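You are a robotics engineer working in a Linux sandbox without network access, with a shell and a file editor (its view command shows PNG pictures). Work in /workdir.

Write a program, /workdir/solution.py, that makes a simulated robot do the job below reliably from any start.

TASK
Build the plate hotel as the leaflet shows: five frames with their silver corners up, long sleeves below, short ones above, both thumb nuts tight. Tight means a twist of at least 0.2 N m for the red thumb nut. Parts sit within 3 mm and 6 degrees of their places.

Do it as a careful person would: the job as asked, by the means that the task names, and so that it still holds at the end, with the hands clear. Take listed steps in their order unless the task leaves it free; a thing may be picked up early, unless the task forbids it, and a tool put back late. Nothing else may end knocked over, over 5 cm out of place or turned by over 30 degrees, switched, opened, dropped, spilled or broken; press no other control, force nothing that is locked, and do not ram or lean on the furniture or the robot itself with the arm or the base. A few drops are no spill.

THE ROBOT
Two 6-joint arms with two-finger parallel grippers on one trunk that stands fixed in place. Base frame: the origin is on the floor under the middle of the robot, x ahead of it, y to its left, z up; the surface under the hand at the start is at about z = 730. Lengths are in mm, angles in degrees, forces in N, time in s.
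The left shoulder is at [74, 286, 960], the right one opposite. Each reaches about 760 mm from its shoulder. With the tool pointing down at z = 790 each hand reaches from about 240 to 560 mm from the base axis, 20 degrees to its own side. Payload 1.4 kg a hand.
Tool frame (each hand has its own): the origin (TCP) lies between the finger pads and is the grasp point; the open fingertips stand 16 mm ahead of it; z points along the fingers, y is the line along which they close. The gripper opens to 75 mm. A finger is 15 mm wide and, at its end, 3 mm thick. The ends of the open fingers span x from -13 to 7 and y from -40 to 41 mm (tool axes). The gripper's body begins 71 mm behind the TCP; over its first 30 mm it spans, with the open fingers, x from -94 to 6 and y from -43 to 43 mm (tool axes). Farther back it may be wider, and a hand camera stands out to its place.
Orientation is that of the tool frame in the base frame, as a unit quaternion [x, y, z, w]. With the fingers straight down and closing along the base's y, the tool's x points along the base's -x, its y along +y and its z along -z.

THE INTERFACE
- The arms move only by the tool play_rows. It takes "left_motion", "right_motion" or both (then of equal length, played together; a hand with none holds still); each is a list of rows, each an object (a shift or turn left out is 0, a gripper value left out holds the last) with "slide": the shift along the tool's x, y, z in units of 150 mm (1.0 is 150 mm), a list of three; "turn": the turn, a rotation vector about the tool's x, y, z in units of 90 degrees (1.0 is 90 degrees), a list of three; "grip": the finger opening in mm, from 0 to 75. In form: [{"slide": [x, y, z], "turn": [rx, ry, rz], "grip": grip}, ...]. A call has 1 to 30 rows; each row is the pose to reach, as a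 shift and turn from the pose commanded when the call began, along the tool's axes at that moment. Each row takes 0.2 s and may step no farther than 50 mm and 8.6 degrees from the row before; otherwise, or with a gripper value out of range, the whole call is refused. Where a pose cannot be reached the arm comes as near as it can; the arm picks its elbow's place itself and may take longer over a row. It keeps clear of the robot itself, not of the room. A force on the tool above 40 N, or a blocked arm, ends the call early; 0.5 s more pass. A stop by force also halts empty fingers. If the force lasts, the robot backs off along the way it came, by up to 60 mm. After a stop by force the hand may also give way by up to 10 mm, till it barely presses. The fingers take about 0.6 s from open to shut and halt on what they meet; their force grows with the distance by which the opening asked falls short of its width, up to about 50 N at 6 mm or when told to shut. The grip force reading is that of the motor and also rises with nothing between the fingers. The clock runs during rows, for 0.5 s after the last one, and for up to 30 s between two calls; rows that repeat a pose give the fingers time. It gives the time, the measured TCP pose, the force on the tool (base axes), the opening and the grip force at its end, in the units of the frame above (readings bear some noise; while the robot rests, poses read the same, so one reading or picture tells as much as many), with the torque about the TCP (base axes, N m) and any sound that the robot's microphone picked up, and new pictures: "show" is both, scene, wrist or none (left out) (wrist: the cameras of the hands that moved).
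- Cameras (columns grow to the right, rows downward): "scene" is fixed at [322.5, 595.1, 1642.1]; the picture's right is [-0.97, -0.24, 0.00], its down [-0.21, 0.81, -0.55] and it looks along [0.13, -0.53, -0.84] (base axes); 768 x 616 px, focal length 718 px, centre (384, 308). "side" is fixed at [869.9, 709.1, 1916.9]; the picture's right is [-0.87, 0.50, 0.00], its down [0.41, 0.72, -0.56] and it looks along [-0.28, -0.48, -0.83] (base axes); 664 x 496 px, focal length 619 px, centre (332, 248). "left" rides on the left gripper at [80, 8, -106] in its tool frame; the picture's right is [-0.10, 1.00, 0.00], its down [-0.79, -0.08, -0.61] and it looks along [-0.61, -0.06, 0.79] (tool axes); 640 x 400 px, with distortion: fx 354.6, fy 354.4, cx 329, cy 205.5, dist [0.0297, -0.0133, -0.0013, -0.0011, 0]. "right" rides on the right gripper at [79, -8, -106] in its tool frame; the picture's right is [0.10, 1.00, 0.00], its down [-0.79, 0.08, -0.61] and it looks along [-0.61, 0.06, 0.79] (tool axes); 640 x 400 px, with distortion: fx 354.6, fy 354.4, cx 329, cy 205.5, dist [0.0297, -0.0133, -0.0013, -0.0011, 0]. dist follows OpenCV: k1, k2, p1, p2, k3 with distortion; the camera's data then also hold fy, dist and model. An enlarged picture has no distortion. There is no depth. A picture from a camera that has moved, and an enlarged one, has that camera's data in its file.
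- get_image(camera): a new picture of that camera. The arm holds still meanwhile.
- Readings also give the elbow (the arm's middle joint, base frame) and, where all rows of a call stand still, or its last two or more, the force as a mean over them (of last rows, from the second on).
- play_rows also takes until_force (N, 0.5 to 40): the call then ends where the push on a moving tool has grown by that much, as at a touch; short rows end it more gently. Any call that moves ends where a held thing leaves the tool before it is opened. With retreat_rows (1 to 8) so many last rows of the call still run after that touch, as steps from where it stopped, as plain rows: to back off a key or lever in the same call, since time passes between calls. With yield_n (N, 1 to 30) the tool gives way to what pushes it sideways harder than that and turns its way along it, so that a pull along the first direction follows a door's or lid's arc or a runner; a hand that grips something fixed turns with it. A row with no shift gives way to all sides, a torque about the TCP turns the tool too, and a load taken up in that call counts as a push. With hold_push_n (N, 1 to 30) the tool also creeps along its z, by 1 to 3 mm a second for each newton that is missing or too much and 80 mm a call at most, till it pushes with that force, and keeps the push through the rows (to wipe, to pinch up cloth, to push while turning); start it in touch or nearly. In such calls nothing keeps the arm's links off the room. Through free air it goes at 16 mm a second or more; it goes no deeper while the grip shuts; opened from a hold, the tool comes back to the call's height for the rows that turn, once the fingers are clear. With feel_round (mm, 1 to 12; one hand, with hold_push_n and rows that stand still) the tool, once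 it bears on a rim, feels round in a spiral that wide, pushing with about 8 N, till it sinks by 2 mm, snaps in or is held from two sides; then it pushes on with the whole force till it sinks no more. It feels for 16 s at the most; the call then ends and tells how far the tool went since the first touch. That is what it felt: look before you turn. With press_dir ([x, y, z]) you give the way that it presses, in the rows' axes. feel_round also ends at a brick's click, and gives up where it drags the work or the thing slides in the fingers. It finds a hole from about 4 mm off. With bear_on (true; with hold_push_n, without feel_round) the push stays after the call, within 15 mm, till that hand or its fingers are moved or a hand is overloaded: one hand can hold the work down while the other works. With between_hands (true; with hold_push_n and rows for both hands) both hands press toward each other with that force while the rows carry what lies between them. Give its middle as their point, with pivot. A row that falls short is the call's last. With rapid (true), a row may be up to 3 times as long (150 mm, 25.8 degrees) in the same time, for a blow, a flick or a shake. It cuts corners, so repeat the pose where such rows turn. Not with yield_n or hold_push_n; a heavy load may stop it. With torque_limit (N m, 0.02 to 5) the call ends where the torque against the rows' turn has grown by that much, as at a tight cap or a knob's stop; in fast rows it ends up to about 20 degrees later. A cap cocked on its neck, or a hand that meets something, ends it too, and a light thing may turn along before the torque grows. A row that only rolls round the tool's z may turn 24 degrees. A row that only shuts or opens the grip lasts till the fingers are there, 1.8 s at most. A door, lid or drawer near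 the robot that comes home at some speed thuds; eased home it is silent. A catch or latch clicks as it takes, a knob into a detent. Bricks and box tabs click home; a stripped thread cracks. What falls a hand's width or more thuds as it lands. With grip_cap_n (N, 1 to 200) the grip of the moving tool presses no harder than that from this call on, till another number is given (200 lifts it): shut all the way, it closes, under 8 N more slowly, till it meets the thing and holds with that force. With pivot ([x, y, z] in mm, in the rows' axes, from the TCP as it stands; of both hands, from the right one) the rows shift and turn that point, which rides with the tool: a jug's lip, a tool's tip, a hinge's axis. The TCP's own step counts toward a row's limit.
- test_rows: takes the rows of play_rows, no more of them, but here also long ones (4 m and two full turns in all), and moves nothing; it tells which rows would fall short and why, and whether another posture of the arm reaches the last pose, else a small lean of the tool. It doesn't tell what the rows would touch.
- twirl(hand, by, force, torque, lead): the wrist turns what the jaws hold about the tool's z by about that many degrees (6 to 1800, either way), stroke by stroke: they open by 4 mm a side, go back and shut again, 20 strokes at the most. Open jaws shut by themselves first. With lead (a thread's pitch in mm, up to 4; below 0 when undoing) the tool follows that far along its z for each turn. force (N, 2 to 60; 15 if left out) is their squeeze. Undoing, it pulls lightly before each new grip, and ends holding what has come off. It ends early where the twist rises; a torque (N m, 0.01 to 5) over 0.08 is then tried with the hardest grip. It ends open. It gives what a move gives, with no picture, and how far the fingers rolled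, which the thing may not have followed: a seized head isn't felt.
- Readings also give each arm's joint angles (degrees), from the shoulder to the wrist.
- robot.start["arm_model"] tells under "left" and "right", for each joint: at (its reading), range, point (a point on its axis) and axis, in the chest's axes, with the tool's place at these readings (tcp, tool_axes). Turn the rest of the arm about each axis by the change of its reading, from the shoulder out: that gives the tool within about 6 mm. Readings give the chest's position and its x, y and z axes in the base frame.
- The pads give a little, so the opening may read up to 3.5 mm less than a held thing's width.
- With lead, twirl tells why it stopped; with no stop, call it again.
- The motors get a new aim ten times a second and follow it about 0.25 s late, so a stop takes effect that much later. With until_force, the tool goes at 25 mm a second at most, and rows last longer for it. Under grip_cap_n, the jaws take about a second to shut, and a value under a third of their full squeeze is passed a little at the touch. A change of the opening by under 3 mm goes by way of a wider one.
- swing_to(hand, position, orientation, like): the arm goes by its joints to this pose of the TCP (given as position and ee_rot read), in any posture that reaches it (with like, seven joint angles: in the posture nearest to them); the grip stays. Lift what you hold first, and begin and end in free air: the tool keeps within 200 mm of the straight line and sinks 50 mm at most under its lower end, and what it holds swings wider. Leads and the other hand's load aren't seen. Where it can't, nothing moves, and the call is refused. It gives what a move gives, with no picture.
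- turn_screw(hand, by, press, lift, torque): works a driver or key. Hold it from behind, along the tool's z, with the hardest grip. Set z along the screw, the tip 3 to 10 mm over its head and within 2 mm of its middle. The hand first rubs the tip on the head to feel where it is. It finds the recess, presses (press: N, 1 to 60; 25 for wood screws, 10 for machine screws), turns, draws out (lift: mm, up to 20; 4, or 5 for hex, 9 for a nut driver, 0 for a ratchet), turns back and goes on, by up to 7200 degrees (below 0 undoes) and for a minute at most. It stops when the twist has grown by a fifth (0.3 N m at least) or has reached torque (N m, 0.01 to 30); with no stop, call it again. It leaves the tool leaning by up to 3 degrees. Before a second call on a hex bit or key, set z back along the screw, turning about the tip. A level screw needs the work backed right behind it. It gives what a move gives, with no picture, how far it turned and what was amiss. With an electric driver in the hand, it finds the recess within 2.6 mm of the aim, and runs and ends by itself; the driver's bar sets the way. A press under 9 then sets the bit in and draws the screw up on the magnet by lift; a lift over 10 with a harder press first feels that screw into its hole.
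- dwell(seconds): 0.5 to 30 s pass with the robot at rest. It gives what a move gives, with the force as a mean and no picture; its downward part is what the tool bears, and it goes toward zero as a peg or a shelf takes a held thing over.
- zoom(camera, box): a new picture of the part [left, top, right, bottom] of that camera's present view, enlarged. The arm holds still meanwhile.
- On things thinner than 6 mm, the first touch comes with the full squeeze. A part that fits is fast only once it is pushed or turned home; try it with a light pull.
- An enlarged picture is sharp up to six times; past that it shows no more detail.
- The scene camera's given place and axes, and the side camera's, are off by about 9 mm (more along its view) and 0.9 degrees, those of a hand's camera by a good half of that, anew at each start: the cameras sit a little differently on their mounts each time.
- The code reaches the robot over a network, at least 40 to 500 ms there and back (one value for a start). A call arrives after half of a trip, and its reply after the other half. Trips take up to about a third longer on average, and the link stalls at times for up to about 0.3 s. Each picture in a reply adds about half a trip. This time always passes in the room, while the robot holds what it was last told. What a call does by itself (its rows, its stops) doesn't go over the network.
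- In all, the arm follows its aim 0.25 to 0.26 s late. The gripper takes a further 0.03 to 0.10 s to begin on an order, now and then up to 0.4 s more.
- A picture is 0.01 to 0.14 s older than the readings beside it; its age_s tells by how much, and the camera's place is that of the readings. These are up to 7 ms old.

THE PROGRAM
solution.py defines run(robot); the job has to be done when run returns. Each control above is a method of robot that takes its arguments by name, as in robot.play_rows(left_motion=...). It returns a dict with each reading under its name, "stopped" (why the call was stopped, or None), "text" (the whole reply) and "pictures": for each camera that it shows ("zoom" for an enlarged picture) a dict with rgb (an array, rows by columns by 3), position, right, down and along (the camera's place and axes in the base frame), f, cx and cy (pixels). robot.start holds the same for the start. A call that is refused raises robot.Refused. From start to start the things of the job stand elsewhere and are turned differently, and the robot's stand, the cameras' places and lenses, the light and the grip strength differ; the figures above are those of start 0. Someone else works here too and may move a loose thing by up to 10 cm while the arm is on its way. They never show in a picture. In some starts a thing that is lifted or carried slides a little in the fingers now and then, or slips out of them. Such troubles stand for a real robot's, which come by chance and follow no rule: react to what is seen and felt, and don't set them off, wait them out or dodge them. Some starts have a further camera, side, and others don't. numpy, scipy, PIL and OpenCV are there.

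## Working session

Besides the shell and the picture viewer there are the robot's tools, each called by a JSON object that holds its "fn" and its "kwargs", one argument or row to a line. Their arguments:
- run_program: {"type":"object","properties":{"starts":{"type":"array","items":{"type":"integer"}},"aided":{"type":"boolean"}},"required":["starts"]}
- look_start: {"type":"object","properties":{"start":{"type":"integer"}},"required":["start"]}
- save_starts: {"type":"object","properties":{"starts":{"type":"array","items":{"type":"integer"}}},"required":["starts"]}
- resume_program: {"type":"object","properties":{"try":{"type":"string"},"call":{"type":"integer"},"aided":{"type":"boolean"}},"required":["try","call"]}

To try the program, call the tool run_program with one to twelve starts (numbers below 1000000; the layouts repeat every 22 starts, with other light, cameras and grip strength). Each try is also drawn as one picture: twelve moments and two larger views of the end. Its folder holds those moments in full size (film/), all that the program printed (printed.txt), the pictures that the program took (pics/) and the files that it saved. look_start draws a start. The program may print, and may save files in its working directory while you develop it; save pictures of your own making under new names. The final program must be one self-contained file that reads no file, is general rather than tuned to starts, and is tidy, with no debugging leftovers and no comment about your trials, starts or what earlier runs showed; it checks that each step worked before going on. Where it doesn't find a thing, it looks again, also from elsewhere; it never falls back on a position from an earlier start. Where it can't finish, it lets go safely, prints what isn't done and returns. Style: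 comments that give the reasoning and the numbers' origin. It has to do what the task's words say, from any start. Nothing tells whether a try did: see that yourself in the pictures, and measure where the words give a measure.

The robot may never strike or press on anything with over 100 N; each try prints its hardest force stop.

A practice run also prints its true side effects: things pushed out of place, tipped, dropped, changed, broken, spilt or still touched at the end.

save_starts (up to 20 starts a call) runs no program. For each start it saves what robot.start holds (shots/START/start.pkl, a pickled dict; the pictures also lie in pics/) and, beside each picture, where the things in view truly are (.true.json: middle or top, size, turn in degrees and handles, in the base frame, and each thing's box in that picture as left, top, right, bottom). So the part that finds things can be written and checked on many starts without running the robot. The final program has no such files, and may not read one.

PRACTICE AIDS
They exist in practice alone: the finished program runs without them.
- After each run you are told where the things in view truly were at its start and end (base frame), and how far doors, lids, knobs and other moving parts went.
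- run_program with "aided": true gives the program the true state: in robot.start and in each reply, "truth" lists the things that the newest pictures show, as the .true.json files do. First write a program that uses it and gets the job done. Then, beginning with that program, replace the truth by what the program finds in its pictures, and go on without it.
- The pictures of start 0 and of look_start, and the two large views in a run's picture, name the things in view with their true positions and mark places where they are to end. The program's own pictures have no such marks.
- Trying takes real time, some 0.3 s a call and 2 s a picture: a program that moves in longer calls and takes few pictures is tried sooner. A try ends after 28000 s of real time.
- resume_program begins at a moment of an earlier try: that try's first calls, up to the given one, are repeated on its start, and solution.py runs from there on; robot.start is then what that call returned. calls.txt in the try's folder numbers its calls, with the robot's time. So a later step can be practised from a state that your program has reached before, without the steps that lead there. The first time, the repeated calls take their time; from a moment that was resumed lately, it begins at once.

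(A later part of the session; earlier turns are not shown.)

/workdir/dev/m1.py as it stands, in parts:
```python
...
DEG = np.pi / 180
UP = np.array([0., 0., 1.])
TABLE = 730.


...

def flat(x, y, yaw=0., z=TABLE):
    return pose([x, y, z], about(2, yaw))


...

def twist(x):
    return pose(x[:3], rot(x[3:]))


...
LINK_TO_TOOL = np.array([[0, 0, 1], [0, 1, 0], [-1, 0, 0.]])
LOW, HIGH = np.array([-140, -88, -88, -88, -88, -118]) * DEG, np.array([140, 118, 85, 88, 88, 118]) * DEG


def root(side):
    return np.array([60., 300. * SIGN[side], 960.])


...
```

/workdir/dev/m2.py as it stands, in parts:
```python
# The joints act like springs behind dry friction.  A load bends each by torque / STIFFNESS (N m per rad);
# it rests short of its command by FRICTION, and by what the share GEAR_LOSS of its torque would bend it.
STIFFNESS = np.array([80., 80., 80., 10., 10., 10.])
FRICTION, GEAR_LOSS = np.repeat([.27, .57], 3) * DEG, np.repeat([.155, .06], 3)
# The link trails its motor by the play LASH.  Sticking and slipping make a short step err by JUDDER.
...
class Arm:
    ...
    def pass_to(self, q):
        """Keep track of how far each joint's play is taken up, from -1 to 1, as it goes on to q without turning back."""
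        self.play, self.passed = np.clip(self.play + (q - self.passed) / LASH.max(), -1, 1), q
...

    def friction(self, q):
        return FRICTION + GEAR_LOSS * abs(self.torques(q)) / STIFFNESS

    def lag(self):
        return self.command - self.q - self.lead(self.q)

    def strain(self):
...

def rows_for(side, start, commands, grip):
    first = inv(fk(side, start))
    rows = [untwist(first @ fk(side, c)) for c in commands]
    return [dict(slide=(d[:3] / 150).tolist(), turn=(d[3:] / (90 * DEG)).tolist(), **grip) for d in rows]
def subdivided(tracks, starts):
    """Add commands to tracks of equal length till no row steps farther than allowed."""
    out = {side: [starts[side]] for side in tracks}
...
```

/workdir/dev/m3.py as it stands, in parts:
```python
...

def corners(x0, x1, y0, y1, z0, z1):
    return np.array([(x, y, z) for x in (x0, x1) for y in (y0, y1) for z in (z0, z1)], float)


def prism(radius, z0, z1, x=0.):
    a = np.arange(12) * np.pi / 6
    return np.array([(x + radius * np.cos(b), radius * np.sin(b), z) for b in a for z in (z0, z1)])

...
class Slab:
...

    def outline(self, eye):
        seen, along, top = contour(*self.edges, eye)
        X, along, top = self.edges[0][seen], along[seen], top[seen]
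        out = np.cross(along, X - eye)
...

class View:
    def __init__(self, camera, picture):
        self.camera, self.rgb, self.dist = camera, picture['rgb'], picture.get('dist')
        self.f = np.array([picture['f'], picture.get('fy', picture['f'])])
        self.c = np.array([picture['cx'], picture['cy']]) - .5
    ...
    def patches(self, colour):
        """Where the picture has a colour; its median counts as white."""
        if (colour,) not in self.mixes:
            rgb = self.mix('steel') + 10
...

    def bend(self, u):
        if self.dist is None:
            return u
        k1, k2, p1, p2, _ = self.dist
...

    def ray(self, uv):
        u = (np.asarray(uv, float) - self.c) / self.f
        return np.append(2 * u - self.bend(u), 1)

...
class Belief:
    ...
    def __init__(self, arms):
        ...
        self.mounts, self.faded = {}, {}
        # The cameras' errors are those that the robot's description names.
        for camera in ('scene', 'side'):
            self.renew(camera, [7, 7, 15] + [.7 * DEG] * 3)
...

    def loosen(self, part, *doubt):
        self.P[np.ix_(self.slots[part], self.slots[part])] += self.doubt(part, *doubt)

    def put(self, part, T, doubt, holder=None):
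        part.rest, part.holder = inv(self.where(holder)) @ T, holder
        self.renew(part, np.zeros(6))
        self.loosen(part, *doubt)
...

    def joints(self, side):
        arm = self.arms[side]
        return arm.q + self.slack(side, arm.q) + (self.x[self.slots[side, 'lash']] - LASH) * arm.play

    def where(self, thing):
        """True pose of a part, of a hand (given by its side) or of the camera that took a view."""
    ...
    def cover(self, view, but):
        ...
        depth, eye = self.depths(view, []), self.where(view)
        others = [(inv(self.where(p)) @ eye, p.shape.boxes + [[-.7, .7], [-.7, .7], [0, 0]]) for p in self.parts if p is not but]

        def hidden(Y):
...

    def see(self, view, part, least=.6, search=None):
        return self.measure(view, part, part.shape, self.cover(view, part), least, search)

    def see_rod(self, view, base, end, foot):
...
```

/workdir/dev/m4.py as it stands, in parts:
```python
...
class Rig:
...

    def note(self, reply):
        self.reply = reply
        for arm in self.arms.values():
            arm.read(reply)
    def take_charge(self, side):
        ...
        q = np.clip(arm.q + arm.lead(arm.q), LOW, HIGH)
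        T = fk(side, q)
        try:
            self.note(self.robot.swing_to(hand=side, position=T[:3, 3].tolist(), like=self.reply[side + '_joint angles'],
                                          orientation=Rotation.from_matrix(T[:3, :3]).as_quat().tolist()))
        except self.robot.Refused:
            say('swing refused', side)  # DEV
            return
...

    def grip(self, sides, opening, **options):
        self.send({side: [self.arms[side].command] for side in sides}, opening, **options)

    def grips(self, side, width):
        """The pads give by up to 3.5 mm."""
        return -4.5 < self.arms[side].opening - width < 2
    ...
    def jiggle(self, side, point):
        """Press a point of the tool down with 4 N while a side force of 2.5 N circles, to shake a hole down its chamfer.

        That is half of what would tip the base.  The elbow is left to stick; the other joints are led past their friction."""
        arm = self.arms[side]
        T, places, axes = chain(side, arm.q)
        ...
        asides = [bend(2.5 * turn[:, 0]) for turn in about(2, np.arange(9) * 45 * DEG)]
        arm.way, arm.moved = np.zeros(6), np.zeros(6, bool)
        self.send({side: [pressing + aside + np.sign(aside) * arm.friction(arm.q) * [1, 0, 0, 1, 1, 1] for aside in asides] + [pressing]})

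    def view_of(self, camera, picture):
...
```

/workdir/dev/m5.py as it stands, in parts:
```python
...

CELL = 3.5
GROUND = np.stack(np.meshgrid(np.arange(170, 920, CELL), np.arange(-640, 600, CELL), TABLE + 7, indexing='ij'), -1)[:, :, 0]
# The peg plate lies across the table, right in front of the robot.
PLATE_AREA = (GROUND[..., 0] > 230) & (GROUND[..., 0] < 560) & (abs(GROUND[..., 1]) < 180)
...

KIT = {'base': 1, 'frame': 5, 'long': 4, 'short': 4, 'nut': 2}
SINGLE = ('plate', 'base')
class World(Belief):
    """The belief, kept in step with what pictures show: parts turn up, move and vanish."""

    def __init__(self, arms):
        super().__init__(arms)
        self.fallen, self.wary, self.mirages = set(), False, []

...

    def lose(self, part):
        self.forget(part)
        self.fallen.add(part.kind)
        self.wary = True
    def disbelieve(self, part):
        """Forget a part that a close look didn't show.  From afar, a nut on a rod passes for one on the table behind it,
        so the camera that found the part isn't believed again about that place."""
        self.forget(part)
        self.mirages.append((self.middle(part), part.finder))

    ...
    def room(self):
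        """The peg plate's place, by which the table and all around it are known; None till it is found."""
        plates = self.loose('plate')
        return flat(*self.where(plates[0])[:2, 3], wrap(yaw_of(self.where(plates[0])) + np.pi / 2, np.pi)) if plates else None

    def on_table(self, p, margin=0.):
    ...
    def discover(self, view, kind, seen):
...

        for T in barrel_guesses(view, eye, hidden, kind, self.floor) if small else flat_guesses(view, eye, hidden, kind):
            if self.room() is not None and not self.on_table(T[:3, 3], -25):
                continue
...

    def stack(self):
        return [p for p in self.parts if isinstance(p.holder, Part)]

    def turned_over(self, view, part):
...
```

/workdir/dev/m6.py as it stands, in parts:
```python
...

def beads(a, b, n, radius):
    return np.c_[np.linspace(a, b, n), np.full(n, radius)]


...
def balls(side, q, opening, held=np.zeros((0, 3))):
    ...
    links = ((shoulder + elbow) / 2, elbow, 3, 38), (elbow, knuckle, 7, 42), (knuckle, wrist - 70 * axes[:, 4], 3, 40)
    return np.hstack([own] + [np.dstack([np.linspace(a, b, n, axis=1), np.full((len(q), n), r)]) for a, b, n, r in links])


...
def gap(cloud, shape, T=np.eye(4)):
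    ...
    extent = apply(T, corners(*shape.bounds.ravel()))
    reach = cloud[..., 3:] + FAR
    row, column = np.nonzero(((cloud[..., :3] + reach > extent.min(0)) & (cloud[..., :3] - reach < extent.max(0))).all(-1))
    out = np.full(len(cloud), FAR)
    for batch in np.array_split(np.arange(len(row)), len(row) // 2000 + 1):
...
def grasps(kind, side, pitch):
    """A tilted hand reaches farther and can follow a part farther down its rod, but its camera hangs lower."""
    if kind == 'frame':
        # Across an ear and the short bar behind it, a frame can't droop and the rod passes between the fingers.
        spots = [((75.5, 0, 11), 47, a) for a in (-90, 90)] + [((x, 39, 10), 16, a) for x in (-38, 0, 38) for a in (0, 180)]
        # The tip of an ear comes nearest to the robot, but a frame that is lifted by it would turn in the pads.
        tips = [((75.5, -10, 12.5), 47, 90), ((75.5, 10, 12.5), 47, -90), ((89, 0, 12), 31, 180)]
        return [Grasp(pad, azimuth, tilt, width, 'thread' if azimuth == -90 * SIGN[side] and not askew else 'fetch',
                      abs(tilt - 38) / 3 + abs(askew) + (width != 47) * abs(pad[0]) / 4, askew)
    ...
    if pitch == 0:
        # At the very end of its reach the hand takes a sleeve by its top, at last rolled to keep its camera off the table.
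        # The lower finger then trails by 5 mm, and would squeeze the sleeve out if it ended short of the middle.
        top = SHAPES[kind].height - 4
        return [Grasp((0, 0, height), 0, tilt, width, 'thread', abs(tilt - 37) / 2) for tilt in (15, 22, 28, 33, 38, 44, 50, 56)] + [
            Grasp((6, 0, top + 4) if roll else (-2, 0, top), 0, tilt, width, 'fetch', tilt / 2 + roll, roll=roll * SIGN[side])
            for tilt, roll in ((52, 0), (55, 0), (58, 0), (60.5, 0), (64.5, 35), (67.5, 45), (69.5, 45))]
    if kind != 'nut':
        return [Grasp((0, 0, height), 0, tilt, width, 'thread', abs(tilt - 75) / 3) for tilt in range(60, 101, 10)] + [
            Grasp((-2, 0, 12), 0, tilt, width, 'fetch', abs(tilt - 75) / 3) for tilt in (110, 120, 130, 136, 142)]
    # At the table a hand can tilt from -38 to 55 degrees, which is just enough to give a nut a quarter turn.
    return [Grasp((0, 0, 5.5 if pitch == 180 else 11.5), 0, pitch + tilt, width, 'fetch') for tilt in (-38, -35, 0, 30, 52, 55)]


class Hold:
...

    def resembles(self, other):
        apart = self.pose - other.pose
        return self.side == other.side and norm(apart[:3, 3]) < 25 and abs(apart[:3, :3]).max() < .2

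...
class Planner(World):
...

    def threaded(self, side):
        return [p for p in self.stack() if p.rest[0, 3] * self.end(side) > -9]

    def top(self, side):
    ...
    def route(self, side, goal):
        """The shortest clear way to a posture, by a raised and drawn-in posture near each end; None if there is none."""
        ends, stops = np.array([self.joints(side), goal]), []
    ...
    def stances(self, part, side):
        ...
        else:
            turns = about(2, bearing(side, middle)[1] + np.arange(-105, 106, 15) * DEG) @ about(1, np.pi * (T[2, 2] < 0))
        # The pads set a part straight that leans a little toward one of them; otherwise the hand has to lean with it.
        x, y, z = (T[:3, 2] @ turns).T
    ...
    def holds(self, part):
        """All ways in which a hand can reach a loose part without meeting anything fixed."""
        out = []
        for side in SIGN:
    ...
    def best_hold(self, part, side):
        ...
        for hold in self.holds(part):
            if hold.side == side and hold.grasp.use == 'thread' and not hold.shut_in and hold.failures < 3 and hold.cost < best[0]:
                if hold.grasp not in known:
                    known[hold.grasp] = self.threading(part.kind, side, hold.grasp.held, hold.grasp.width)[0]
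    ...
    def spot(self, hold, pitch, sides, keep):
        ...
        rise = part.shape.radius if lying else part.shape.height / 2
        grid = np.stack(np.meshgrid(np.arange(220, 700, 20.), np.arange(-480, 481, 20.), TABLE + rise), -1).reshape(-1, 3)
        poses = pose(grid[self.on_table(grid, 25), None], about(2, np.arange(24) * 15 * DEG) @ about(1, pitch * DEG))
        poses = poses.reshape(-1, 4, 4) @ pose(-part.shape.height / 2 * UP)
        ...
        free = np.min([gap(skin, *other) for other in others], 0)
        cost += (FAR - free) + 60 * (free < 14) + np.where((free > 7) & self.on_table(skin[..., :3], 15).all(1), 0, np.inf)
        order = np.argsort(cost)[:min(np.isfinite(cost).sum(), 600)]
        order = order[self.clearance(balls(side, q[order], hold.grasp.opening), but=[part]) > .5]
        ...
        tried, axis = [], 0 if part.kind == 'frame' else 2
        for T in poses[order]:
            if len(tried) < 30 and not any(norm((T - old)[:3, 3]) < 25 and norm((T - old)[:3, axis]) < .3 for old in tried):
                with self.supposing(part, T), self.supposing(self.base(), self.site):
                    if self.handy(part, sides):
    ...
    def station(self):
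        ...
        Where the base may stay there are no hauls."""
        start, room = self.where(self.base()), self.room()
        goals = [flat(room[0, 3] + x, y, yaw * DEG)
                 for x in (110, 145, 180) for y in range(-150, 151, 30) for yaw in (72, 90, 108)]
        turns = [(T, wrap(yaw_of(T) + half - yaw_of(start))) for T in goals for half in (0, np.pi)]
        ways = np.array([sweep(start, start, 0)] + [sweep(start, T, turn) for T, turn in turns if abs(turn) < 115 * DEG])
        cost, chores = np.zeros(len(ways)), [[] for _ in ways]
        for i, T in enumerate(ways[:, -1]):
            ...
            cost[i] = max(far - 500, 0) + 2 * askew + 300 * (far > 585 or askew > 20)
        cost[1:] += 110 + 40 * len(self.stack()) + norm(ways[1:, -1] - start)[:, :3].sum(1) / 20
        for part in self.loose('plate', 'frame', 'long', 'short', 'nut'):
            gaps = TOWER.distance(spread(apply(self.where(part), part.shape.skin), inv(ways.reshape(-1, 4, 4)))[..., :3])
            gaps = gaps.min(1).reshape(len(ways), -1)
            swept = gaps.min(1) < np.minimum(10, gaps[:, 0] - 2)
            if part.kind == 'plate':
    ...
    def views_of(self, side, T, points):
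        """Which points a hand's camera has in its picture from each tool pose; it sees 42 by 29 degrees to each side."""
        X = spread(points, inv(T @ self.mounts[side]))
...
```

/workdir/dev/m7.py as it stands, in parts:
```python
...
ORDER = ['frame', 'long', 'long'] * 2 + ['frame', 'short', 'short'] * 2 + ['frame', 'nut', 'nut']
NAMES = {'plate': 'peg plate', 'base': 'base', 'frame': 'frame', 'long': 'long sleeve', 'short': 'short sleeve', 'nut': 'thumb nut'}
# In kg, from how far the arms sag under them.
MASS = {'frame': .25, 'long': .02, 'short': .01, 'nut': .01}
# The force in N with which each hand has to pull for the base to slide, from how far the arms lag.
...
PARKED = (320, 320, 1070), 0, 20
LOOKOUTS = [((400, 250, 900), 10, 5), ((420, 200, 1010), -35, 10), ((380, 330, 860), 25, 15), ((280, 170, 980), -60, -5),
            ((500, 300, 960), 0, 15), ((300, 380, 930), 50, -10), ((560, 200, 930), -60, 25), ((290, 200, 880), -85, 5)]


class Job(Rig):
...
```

```bash
cd /workdir/dev && cat > m0.py <<'EOF'
"""Builds the plate hotel: five frames with sleeves between them on the base's two rods, and two tight thumb nuts.

The holes leave the rods well under a millimetre of play, while the arms' readings are off by several millimetres
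and degrees.  So nothing is put on a rod by the readings alone:

* Each part's known outline is fitted to the edges in the pictures.  One Kalman filter turns these fits into the
  poses of all parts and into the errors of the arms and the cameras (Belief, World).
* Each arm serves the rod on its own side, while the other arm's camera watches from across.  A part that an arm
  cannot take is first put where it can, and a base that stands out of reach is slid nearer (Planner).
* The joints are soft and stick, so each is led past its friction, and the last millimetres are trimmed (Arm, Rig).
* Each step begins from what is seen then and ends with a look at what it did.  After a mishap the hands are
  emptied and brought clear, what is missing is searched for, and the step is planned anew (Job).

Lengths are in mm, angles in radians unless they are multiplied by DEG, poses are 4 x 4 matrices in the base frame.
"""
EOF
python3 - <<'EOF'
from ed import *
sub('m1.py',
"UP = np.array([0., 0., 1.])\nTABLE = 730.","UP = np.array([0., 0., 1.])\n# The table's height, from the robot's description.\nTABLE = 730.",
"def flat(x, y, yaw=0., z=TABLE):\n","def flat(x, y, yaw=0., z=TABLE):\n    \"\"\"The pose of a thing that lies level.\"\"\"\n",
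"def twist(x):\n","def twist(x):\n    \"\"\"The pose for a shift and a rotation vector, six numbers in all.\"\"\"\n",
"def root(side):\n","def root(side):\n    \"\"\"The point on the first joint's upright axis at the height of the shoulder.\"\"\"\n",
"LOW, HIGH = np.array(","# The joints' ranges, less 2 degrees or more.\nLOW, HIGH = np.array(")
sub('m2.py',
'''"""Keep track of how far each joint's play is taken up, from -1 to 1, as it goes on to q without turning back."""''',
'''"""Keep track of how far each joint's play is taken up, from -1 to 1, as it goes straight on to q."""''',
'''    def friction(self, q):
''','''    def friction(self, q):
        """How far each joint stays behind a command that pulls it."""
''',
'''    def lag(self):
''','''    def lag(self):
        """How far each joint is from where its command would bring it without friction."""
''',
'''def rows_for(side, start, commands, grip):
''','''def rows_for(side, start, commands, grip):
    """Joint commands as rows of play_rows, which count from the command at the call's start."""
''',
'''"""Add commands to tracks of equal length till no row steps farther than allowed."""''',
'''"""Add commands to tracks of equal length till each row keeps within the allowed 50 mm and 8.6 degrees."""''',
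"# it rests short of its command by FRICTION, and by what the share GEAR_LOSS of its torque would bend it.\n",
"# it rests short of its command by FRICTION, and by what the share GEAR_LOSS of its torque would bend it.\n# All these figures are the robot's own, measured by comparing commands, readings and pictures.\n")
sub('m3.py',
'''def corners(x0, x1, y0, y1, z0, z1):
''','''def corners(x0, x1, y0, y1, z0, z1):
    """The corners of a box."""
''',
'''def prism(radius, z0, z1, x=0.):
''','''def prism(radius, z0, z1, x=0.):
    """Points on both rims of an upright cylinder."""
''',
'''    def outline(self, eye):
        seen, along, top''','''    def outline(self, eye):
        """Points of the outline seen from the eye, their tangents, and whether each borders a top face."""
        seen, along, top''',
'''    def outline(self, eye):
        ring, pieces''','''    def outline(self, eye):
        """As for a slab: the rims and flanks of each tier, less what another tier covers."""
        ring, pieces''',
'''class View:
''','''class View:
    """A picture with its camera's lens, and with the place that the robot gives for it."""

''',
'''    def bend(self, u):
''','''    def bend(self, u):
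        """The lens distortion, by OpenCV's model."""
''',
'''    def ray(self, uv):
''','''    def ray(self, uv):
        """The direction of a pixel in the camera's frame."""
''',
'''        """Where the picture has a colour; its median counts as white."""
''','''        """Where the picture has a colour.  Ratios to its median, the white table, make up for light and colour cast."""
''',
'''        others = [(inv(self.where(p)) @ eye, p.shape.boxes + [[-.7, .7], [-.7, .7], [0, 0]]) for p in self.parts if p is not but]
''','''        grown = [[-.7, .7], [-.7, .7], [0, 0]]
        others = [(inv(self.where(p)) @ eye, p.shape.boxes + grown) for p in self.parts if p is not but]
''',
'''    def loosen(self, part, *doubt):
''','''    def loosen(self, part, *doubt):
        """Allow for a part having shifted since it was last seen."""
''',
'''    def put(self, part, T, doubt, holder=None):
''','''    def put(self, part, T, doubt, holder=None):
        """Believe a part to be at T, with this doubt, and to move with its holder from now on."""
''',
'''    def joints(self, side):
''','''    def joints(self, side):
        """An arm's true joint angles."""
''',
'''    def see(self, view, part, least=.6, search=None):
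''','''    def see(self, view, part, least=.6, search=None):
        """Measure a part; it counts as seen if at least this share of its visible outline meets an edge."""
''',
"        # The cameras' errors are those that the robot's description names.\n",
"        # The errors of the cameras and of the joints' zeros are of the size that the robot's description names.\n")
sub('m5.py',
'''CELL = 3.5
GROUND = np.stack(np.meshgrid(np.arange(170, 920, CELL), np.arange(-640, 600, CELL), TABLE + 7, indexing='ij'), -1)[:, :, 0]
''','''# A grid over all the table that the arms can reach, at about the height of a flat part's top; a frame's bar is 4 cells wide.
CELL = 3.5
GROUND = np.stack(np.meshgrid(np.arange(170, 920, CELL), np.arange(-640, 600, CELL), TABLE + 7, indexing='ij'), -1)
GROUND = GROUND[:, :, 0]
'''.replace("# A grid over all the table that the arms can reach, at about the height of a flat part's top; a frame's bar is 4 cells wide.","# A grid over as much of the table as the arms can reach, at mid height of the flat parts; a frame's bar spans 4 cells."),
'''"""Forget a part that a close look didn't show.  From afar, a nut on a rod passes for one on the table behind it,
        so the camera that found the part isn't believed again about that place."""''',
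'''"""Forget a part that a close look didn't show.

        From afar, a nut on a rod passes for one on the table behind it, so the camera that found the part
        isn't believed again about that place."""''',
'''        plates = self.loose('plate')
        return flat(*self.where(plates[0])[:2, 3], wrap(yaw_of(self.where(plates[0])) + np.pi / 2, np.pi)) if plates else None
''','''        plates = [self.where(plate) for plate in self.loose('plate')]
        return flat(*plates[0][:2, 3], wrap(yaw_of(plates[0]) + np.pi / 2, np.pi)) if plates else None
''',
'''        for T in barrel_guesses(view, eye, hidden, kind, self.floor) if small else flat_guesses(view, eye, hidden, kind):
''','''        sight = view, eye, hidden, kind
        for T in barrel_guesses(*sight, self.floor) if small else flat_guesses(*sight):
''',
'''KIT = {'base': 1''','''# What the leaflet lists.
KIT = {'base': 1''',
'''    """The belief, kept in step with what pictures show: parts turn up, move and vanish."""
''','''    """The belief, kept in step with what pictures show: parts turn up, move and vanish.

    A part gains a vote, up to two, with each picture that shows it, loses one with each that should and doesn't,
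    and is forgotten at none."""
''',
'''    def lose(self, part):
''','''    def lose(self, part):
        """Note that a part has fallen, so that it may lie anywhere and anyhow."""
''',
'''    def stack(self):
''','''    def stack(self):
        """The parts on the rods, from the base up."""
''')
sub('m6.py',
'''def beads(a, b, n, radius):
''','''def beads(a, b, n, radius):
    """n balls in a row from a to b."""
''',
'''    return np.hstack([own] + [np.dstack([np.linspace(a, b, n, axis=1), np.full((len(q), n), r)]) for a, b, n, r in links])
''','''    arm = [np.dstack([np.linspace(a, b, n, axis=1), np.full((len(q), n), r)]) for a, b, n, r in links]
    return np.hstack([own] + arm)
''',
'''    reach = cloud[..., 3:] + FAR
    row, column = np.nonzero(((cloud[..., :3] + reach > extent.min(0)) & (cloud[..., :3] - reach < extent.max(0))).all(-1))
''','''    centres, reach = cloud[..., :3], cloud[..., 3:] + FAR
    row, column = np.nonzero(((centres + reach > extent.min(0)) & (centres - reach < extent.max(0))).all(-1))
''',
'''    """A tilted hand reaches farther and can follow a part farther down its rod, but its camera hangs lower."""
''','''    """The grasps for a kind of part that rests at a pitch.

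    A tilted hand reaches farther and can follow a part farther down its rod, but its camera hangs lower;
    some 38 degrees serve both ends best."""
''',
'''        spots = [((75.5, 0, 11), 47, a) for a in (-90, 90)] + [((x, 39, 10), 16, a) for x in (-38, 0, 38) for a in (0, 180)]
''','''        spots = [((75.5, 0, 11), 47, a) for a in (-90, 90)]
        # By a long bar it can only be fetched.
        spots += [((x, 39, 10), 16, a) for x in (-38, 0, 38) for a in (0, 180)]
''',
'''        # At the very end of its reach the hand takes a sleeve by its top, at last rolled to keep its camera off the table.
        # The lower finger then trails by 5 mm, and would squeeze the sleeve out if it ended short of the middle.
        top = SHAPES[kind].height - 4
        return [Grasp((0, 0, height), 0, tilt, width, 'thread', abs(tilt - 37) / 2) for tilt in (15, 22, 28, 33, 38, 44, 50, 56)] + [
            Grasp((6, 0, top + 4) if roll else (-2, 0, top), 0, tilt, width, 'fetch', tilt / 2 + roll, roll=roll * SIGN[side])
            for tilt, roll in ((52, 0), (55, 0), (58, 0), (60.5, 0), (64.5, 35), (67.5, 45), (69.5, 45))]
''','''        near = [Grasp((0, 0, height), 0, tilt, width, 'thread', abs(tilt - 37) / 2)
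                for tilt in (15, 22, 28, 33, 38, 44, 50, 56)]
        # At the end of its reach the hand takes a sleeve by its top, at last rolled to keep its camera off the table.
        # The lower finger then trails by 5 mm, and would squeeze the sleeve out if it ended short of the middle.
        top = SHAPES[kind].height - 4
        far = [Grasp((6, 0, top + 4) if roll else (-2, 0, top), 0, tilt, width, 'fetch', tilt / 2 + roll,
                     roll=roll * SIGN[side])
               for tilt, roll in ((52, 0), (55, 0), (58, 0), (60.5, 0), (64.5, 35), (67.5, 45), (69.5, 45))]
        return near + far
''',
'''    if kind != 'nut':
        return [Grasp((0, 0, height)''','''    if kind != 'nut':
        # A lying sleeve is taken from beyond its top end, so that it hangs upright once the hand has pitched up.
        return [Grasp((0, 0, height)''',
'''    return [Grasp((0, 0, 5.5 if pitch == 180 else 11.5), 0, pitch + tilt, width, 'fetch') for tilt in (-38, -35, 0, 30, 52, 55)]
''','''    return [Grasp((0, 0, 5.5 if pitch == 180 else 11.5), 0, pitch + tilt, width, 'fetch')
            for tilt in (-38, -35, 0, 30, 52, 55)]
''',
'''    def resembles(self, other):
''','''    def resembles(self, other):
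        """Whether another hold is so like this one that it would fail alike."""
''',
'''    def threaded(self, side):
''','''    def threaded(self, side):
        """The parts on a side's rod, the frames included."""
''',
'''"""The shortest clear way to a posture, by a raised and drawn-in posture near each end; None if there is none."""''',
'''"""The shortest clear way to a posture, by a raised and drawn-in one near each end; None if there is none."""''',
'''            turns = about(2, bearing(side, middle)[1] + np.arange(-105, 106, 15) * DEG) @ about(1, np.pi * (T[2, 2] < 0))
''','''            azimuths = bearing(side, middle)[1] + np.arange(-105, 106, 15) * DEG
            turns = about(2, azimuths) @ about(1, np.pi * (T[2, 2] < 0))
''',
'''        """All ways in which a hand can reach a loose part without meeting anything fixed."""
''','''        """All ways in which a hand can reach a loose part without meeting anything fixed, the cheapest first.

        A hand arrives within about 3 mm, so a loose part that is nearer than that to it is in its way."""
''',
'''            if hold.side == side and hold.grasp.use == 'thread' and not hold.shut_in and hold.failures < 3 and hold.cost < best[0]:
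''','''            usable = hold.side == side and hold.grasp.use == 'thread' and not hold.shut_in and hold.failures < 3
            if usable and hold.cost < best[0]:
''',
'''        grid = np.stack(np.meshgrid(np.arange(220, 700, 20.), np.arange(-480, 481, 20.), TABLE + rise), -1).reshape(-1, 3)
        poses = pose(grid[self.on_table''','''        grid = np.stack(np.meshgrid(np.arange(220, 700, 20.), np.arange(-480, 481, 20.), TABLE + rise), -1)
        poses = pose(grid[self.on_table''',
'''        cost += (FAR - free) + 60 * (free < 14) + np.where((free > 7) & self.on_table(skin[..., :3], 15).all(1), 0, np.inf)
''','''        fits = (free > 7) & self.on_table(skin[..., :3], 15).all(1)
        cost += (FAR - free) + 60 * (free < 14) + np.where(fits, 0, np.inf)
''',
'''        for T in poses[order]:
            if len(tried) < 30 and not any(norm((T - old)[:3, 3]) < 25 and norm((T - old)[:3, axis]) < .3 for old in tried):
''','''        alike = lambda A, B: norm((A - B)[:3, 3]) < 25 and norm((A - B)[:3, axis]) < .3
        for T in poses[order]:
            if len(tried) < 30 and not any(alike(T, old) for old in tried):
''',
'''        start, room = self.where(self.base()), self.room()
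        goals =''','''        start, room = self.where(self.base()), self.room()
        # The base's side clears the peg plate from 110 mm on.
        goals =''',
'''        ways = np.array([sweep(start, start, 0)] + [sweep(start, T, turn) for T, turn in turns if abs(turn) < 115 * DEG])
''','''        ways = np.array([sweep(start, T, turn) for T, turn in [(start, 0)] + turns if abs(turn) < 115 * DEG])
''',
'''        cost[1:] += 110 + 40''','''        # Dragging has to pay for itself, the more so with parts on the rods.
        cost[1:] += 110 + 40''',
'''            gaps = TOWER.distance(spread(apply(self.where(part), part.shape.skin), inv(ways.reshape(-1, 4, 4)))[..., :3])
            gaps = gaps.min(1).reshape(len(ways), -1)
''','''            skins = spread(apply(self.where(part), part.shape.skin), inv(ways.reshape(-1, 4, 4)))
            gaps = TOWER.distance(skins[..., :3]).min(1).reshape(len(ways), -1)
''',
'''"""Which points a hand's camera has in its picture from each tool pose; it sees 42 by 29 degrees to each side."""''',
'''"""Which points a hand's camera has in view from each tool pose; it sees 42 by 29 degrees to each side."""''')
sub('m4.py',
'''    def note(self, reply):
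''','''    def note(self, reply):
        """Take in the readings of a reply."""
''',
'''        T = fk(side, q)
        try:
            self.note(self.robot.swing_to(hand=side, position=T[:3, 3].tolist(), like=self.reply[side + '_joint angles'],
                                          orientation=Rotation.from_matrix(T[:3, :3]).as_quat().tolist()))
''','''        T = fk(side, q)
        position, orientation = T[:3, 3].tolist(), Rotation.from_matrix(T[:3, :3]).as_quat().tolist()
        try:
            self.note(self.robot.swing_to(hand=side, position=position, orientation=orientation,
                                          like=self.reply[side + '_joint angles']))
''',
'''            arm = self.arms[side]
            if abs(arm.strain()).max() > 4 * DEG:
''','''            arm = self.arms[side]
            # Friction accounts for up to about 2 degrees; twice that means that something is in the way.
            if abs(arm.strain()).max() > 4 * DEG:
''',
'''    def grip(self, sides, opening, **options):
''','''    def grip(self, sides, opening, **options):
        """Set the fingers' opening while the arms hold still."""
''',
'''        """The pads give by up to 3.5 mm."""''','''        """Whether the opening fits a thing of this width; the pads give by up to 3.5 mm."""''',
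'''        """Press a point of the tool down with 4 N while a side force of 2.5 N circles, to shake a hole down its chamfer.

        That is half of what would tip the base.  The elbow is left to stick; the other joints are led past their friction."""
''','''        """Shake a hole down its chamfer: press a point of the tool down with 4 N while a side force of 2.5 N circles.

        That is half of what would tip the base.  The elbow is left to stick; the others are led past their friction."""
''',
'''        arm.way, arm.moved = np.zeros(6), np.zeros(6, bool)
        self.send({side: [pressing + aside + np.sign(aside) * arm.friction(arm.q) * [1, 0, 0, 1, 1, 1] for aside in asides] + [pressing]})
''','''        friction = arm.friction(arm.q) * [1, 0, 0, 1, 1, 1]
        arm.way, arm.moved = np.zeros(6), np.zeros(6, bool)
        self.send({side: [pressing + aside + np.sign(aside) * friction for aside in asides] + [pressing]})
''')
sub('m7.py',
'''NAMES = {'plate': 'peg plate', 'base': 'base', 'frame': 'frame', 'long': 'long sleeve', 'short': 'short sleeve', 'nut': 'thumb nut'}
''','''NAMES = {'plate': 'peg plate', 'base': 'base', 'frame': 'frame', 'long': 'long sleeve', 'short': 'short sleeve',
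         'nut': 'thumb nut'}
''',
'''LOOKOUTS = [((400, 250, 900), 10, 5), ((420, 200, 1010), -35, 10), ((380, 330, 860), 25, 15), ((280, 170, 980), -60, -5),
            ((500, 300, 960), 0, 15), ((300, 380, 930), 50, -10), ((560, 200, 930), -60, 25), ((290, 200, 880), -85, 5)]
''','''LOOKOUTS = [((400, 250, 900), 10, 5), ((420, 200, 1010), -35, 10), ((380, 330, 860), 25, 15),
            ((280, 170, 980), -60, -5), ((500, 300, 960), 0, 15), ((300, 380, 930), 50, -10),
            ((560, 200, 930), -60, 25), ((290, 200, 880), -85, 5)]
''',
'''class Job(Rig):
''','''class Job(Rig):
    """The steps of the job.  Each checks its outcome, and raises a Mishap where that isn't as planned."""

''',
'''    def survey(self, camera, view=None):
''','''    def survey(self, camera, view=None):
        """Bring the belief up to date with a camera's picture.  Gives the parts that it showed."""
''',
'''    def posture(self, side, place):
''','''    def posture(self, side, place):
        """The joint angles for one of the named places, mirrored for the right hand."""
''',
'''    def look_from(self, side, place):
''','''    def look_from(self, side, place):
        """Look over the table from a lookout, if that is free."""
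''',
'''"""Look for a part on a side's rod with its foot about so high.  Gives the height found, or None and loses it."""''',
'''"""Look for a part on a side's rod with its foot about so high.  Gives the height found, or None if lost."""''',
'''    def let_go(self, side, opening, T, doubt, holder=None):
''','''    def let_go(self, side, opening, T, doubt, holder=None):
        """Open a hand; what it held is expected to come to rest at T."""
''',
'''                if not hold.blockers and hold.can_rest(pitch) and (hold.side, hold.grasp) not in tried and len(tried) < 8:
''','''                fresh = (hold.side, hold.grasp) not in tried and len(tried) < 8
                if fresh and not hold.blockers and hold.can_rest(pitch):
''',
'''            """Measure and trim in turn.  The chamfers catch a rod from 2.5 mm off; half of that is left for the measuring."""
''','''            """Measure and trim in turn.  The chamfers catch a rod from 2.5 mm off; the trim may use half of that."""
''',
'''        hover = lambda: self.travel(side, ik(side, world.seat('nut', side, foot + 28, middle) @ held)[0], grip=width + 15)
        self.park(OTHER[side])
        hover()
''','''
        def hover():
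            self.park(OTHER[side])
            self.travel(side, ik(side, world.seat('nut', side, foot + 28, middle) @ held)[0], grip=width + 15)

        hover()
''',
'''                raise Mishap('the thumb nut is not on its rod')
            self.park(OTHER[side])
            hover()
''','''                raise Mishap('the thumb nut is not on its rod')
            hover()
''',
'''        def swing(azimuth, **options):
''','''        def swing(azimuth, **options):
            """Turn the hand to an azimuth.  Gives the torque about the rod that is read there."""
''',
'''            """Grip, turn piece by piece till the twist passes the limit, and let go.  Gives the twist and whether the pads slid."""
''','''            """Grip, turn piece by piece till the twist passes the limit, and let go.

            Gives the last twist, and whether the pads slid."""
''',
'''        # The twist grows by 0.007 N m a degree once the nut is down, so it is read every 30 degrees, or every 10 near the end.
        long, short = np.linspace(first, last, 2 + int((first - last) / (30.1 * DEG))), middle + np.linspace(15, -15, 4) * DEG
''','''        # Once the nut is down the twist grows by 0.007 N m a degree, so it is read every 30 degrees, at last every 10.
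        long = np.linspace(first, last, 2 + int((first - last) / (30.1 * DEG)))
        short = middle + np.linspace(15, -15, 4) * DEG
''',
'''        # The pads slip at 0.012 N m for each newton, so the thread can't be stripped.
''','''        # The pads slip at 0.012 N m for each newton, so the thread can't be stripped.
        # Two firm strokes in a row have to pass TIGHT, so that one stray reading doesn't end the work.
''',
'''        """Do the next thing: tighten a nut, look for what is missing, make room, move the base, fetch a part or fit one."""
''','''        """Do the next thing: search, tighten a nut, make room, move the base, fetch a part or fit one."""
''',
'''    def build(self):
''','''    def build(self):
        """Step on till both nuts are tight or patience runs out, then leave the hands empty and clear."""
''',
'''    def report(self):
''','''    def report(self):
        """Print what isn't done."""
''',
'''        print('Not done: %s.' % '; '.join(undone) if undone else 'The plate hotel is built and both thumb nuts are tight.')
''','''        if undone:
            print('Not done: %s.' % '; '.join(undone))
        else:
            print('The plate hotel is built and both thumb nuts are tight.')
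''')
EOF
cd /workdir; ./final.sh /tmp/final1.py; awk 'length>120' /tmp/final1.py; wc /tmp/final1.py; python3 - <<'EOF'
import pickle,numpy as np
d=pickle.load(open('/workdir/shots/0/start.pkl','rb'))
for j in d['arm_model']['left']['joints'] if 'joints' in d['arm_model']['left'] else []: print(j)
print(d['arm_model']['left'].keys())
EOF
```

```text
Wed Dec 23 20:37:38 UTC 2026
  2370  17151 124977 /tmp/final1.py
dict_keys(['at', 'range', 'point', 'axis', 'slides', 'tcp', 'tool_axes'])
```

```bash
cd /workdir; python3 - <<'EOF'
import pickle,numpy as np
d=pickle.load(open('/workdir/shots/0/start.pkl','rb'))
print(d['arm_model']['left']['range'],d['arm_model']['left']['at'])
EOF
sed -n 1,60p dev/dry.py | cut -c1-200
```

```text
[[-148.0, 173.0], [-88.0, 118.0], [0.0, 0.0], [2.0, 175.0], [-88.0, 88.0], [2.0, 178.0], [-118.0, 118.0]] [44.75, 18.24, 0.0, 89.05, 72.7, 90.48, 44.17]
"""offline dry run: perfect arms, perfect belief"""
from env import *
import io,contextlib
g=build('m1','m2','m3','m5','m6','m4','m7','dbg');globals().update(g)
from lay import layout
g['show']=lambda *a:None
PLATE=[(409,30),(410,30),(410,30),(360,-70),(460,-20),(409,30),(360,30),(409,30),(410,30),(310,30),(409,-20),(360,-20),(409,30),(410,-70),(409,30),(409,30),(410,30),(360,-20),(360,30),(409,-70),(409,-
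class F: taken=True
class Dry(Job):
    def __init__(s,n,seed=0):
        st=start(n)
        class R: start=st;Refused=KeyboardInterrupt
        super().__init__(R);w=s.world;s.rows=0;s.ev=[];s.worst=99;w.turned_over=lambda *a:False;s.tw=0
        w.see=w.see_rod=lambda *a,**k:F;w.see_fingers=lambda v:F;w.survey=lambda v:list(w.parts);w.slack=lambda side,q:0*q
        w.put(Part('plate'),flat(*PLATE[n%22],np.pi/2),(0,));rng=np.random.default_rng(seed)
        L=layout(n%22);mv=rng.integers(len(L)) if seed else -1
        for i,t in enumerate(L):
            k=KIND[t['name']];c=np.array(t['centre'],float)
            R_=about(2,t['yaw']*DEG)
            if t['tilt']>45: R_=about(2,LY[n%22]*DEG)@about(1,np.pi/2)
            if k=='nut' and NUT: rng2=np.random.default_rng(n+i+NUT[0]);pit=rng2.choice([90,180]);R_=about(2,rng2.uniform(0,7))@about(1,pit*DEG);c[2]+=5.6*(pit==90);s.ev.append('[nut%d]'%pit)
            p=Part(k);w.put(p,pose(c-R_[:,2]*HALFH[k],R_),(0,))
            if i==mv: moved=p
        s.ready=False;w.forget=lambda p:None
        if 'SHIFT' in os.environ:
            for p in w.parts: w.put(p,shifted(w.where(p),np.r_[eval(os.environ['SHIFT']),0]),(0,))
        if seed:
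            for _ in range(200):
                a=rng.uniform(0,7);T=shifted(w.where(moved),rng.uniform(50,100)*np.array([np.cos(a),np.sin(a),0]));T[2,3]-=w.floor(w.middle(moved))-TABLE if moved.kind!='base' else 0
                if w.on_table(apply(T,moved.shape.skin),15).all() and all(gap(spread(moved.shape.skin,T[None]),TOWER if o.kind=='base' else o.shape,w.where(o))[0]>12 and (moved.kind!='base' or gap(spr
                    w.put(moved,T,(0,));s.ev.append('[%s>%d,%d]'%(moved.kind,*T[:2,3]));break
    def get_ready(s):
        s.park(*SIGN)
        for side in SIGN:
            for place in LOOKOUTS: s.look_from(side,place)
            s.park(side)
    def attempt(s,a):
        ok=super().attempt(a)
        if not ok:
            s.ev.append('!')
            if s.ev.count('!')>4: raise SystemExit
        return ok
    def turn(s,side,held,foot,a,b,**o):
        super().turn(side,held,foot,a,b,**o);s.reply={**s.reply,side+'_wrist_torque':[0,0,.4*(s.arms[side].opening<30 and foot<202.1)]}
    def screw(s,nut,side): s.width=27.2;super().screw(nut,side)
    def take_charge(s,side): s.arms[side].astray=False
    def look(s,c): return s.views[c]
    def zoom(s,c,*a): return s.views[c]
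    def follow(s,paths,grip=None,free=True,**o):
        for side,p in paths.items():
            p=np.array(p);s.rows+=len(p)+4
            if (p<LOW).any() or (p>HIGH).any(): say('LIMIT',side,(p.min(0)/DEG,p.max(0)/DEG));s.ev.append('LIMIT')
            s.arms[side].q=s.arms[side].command=p[-1]
            if grip is not None: s.arms[side].opening=grip
        NOW[0]=s.rows*.2
    def grip(s,sides,opening,**o):
        for side in sides: s.arms[side].opening=opening or s.width
    def jiggle(s,*a): pass
    def lower(s,*a): pass
    def nudge(s,side,step): s.arms[side].q=s.arms[side].q+step
```

```bash
cd /workdir/dev && python3 - <<'EOF'
from ed import *
sub('m1.py',"# The joints' ranges, less 2 degrees or more.\n","# The joints' ranges, from the same model; the first joint's is cut to fit both arms.\n")
sub('m6.py',"        # A lying sleeve is taken from beyond its top end, so that it hangs upright once the hand has pitched up.\n",
"        # A lying sleeve is taken from above, and hangs upright once the hand has pitched up toward level.\n")
sub('m4.py',"            # Friction accounts for up to about 2 degrees; twice that means that something is in the way.\n",
"            # The friction model errs by up to about 2 degrees; twice that means that something is in the way.\n")
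EOF
export OMP_NUM_THREADS=1; (python3 dry.py 0 1 4 6 > /tmp/dryC.txt 2>&1 & python3 dry.py 12 17 18 21 > /tmp/dryD.txt 2>&1; wait); cat /tmp/dryC.txt /tmp/dryD.txt | sed 's/cpu[0-9]*//' > /tmp/new.txt; cat /tmp/dryA.txt /tmp/dryB.txt | sed 's/cpu[0-9]*//' > /tmp/old.txt; echo "differences:"; grep -vxFf /tmp/old.txt /tmp/new.txt; wc -l /tmp/new.txt; cd ..; ./final.sh; grep -nE "DEV|say\(|show\(|TRUTH|FITS|pickle|open\(|truth" solution.py; tail -12 solution.py; rm -rf dev_bak14; cp -r dev dev_bak14; cp solution.py final_v1.py
```

```text
differences:
8 /tmp/new.txt
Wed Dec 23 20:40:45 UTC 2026
                  for i, kind in enumerate(ORDER) if i >= len(self.world.stack())]
        undone += ['%s thumb nut not tight' % side for side in SIGN if side not in self.tight]
        if undone:
            print('Not done: %s.' % '; '.join(undone))
        else:
            print('The plate hotel is built and both thumb nuts are tight.')


def run(robot):
    job = Job(robot)
    job.build()
    job.report()
```

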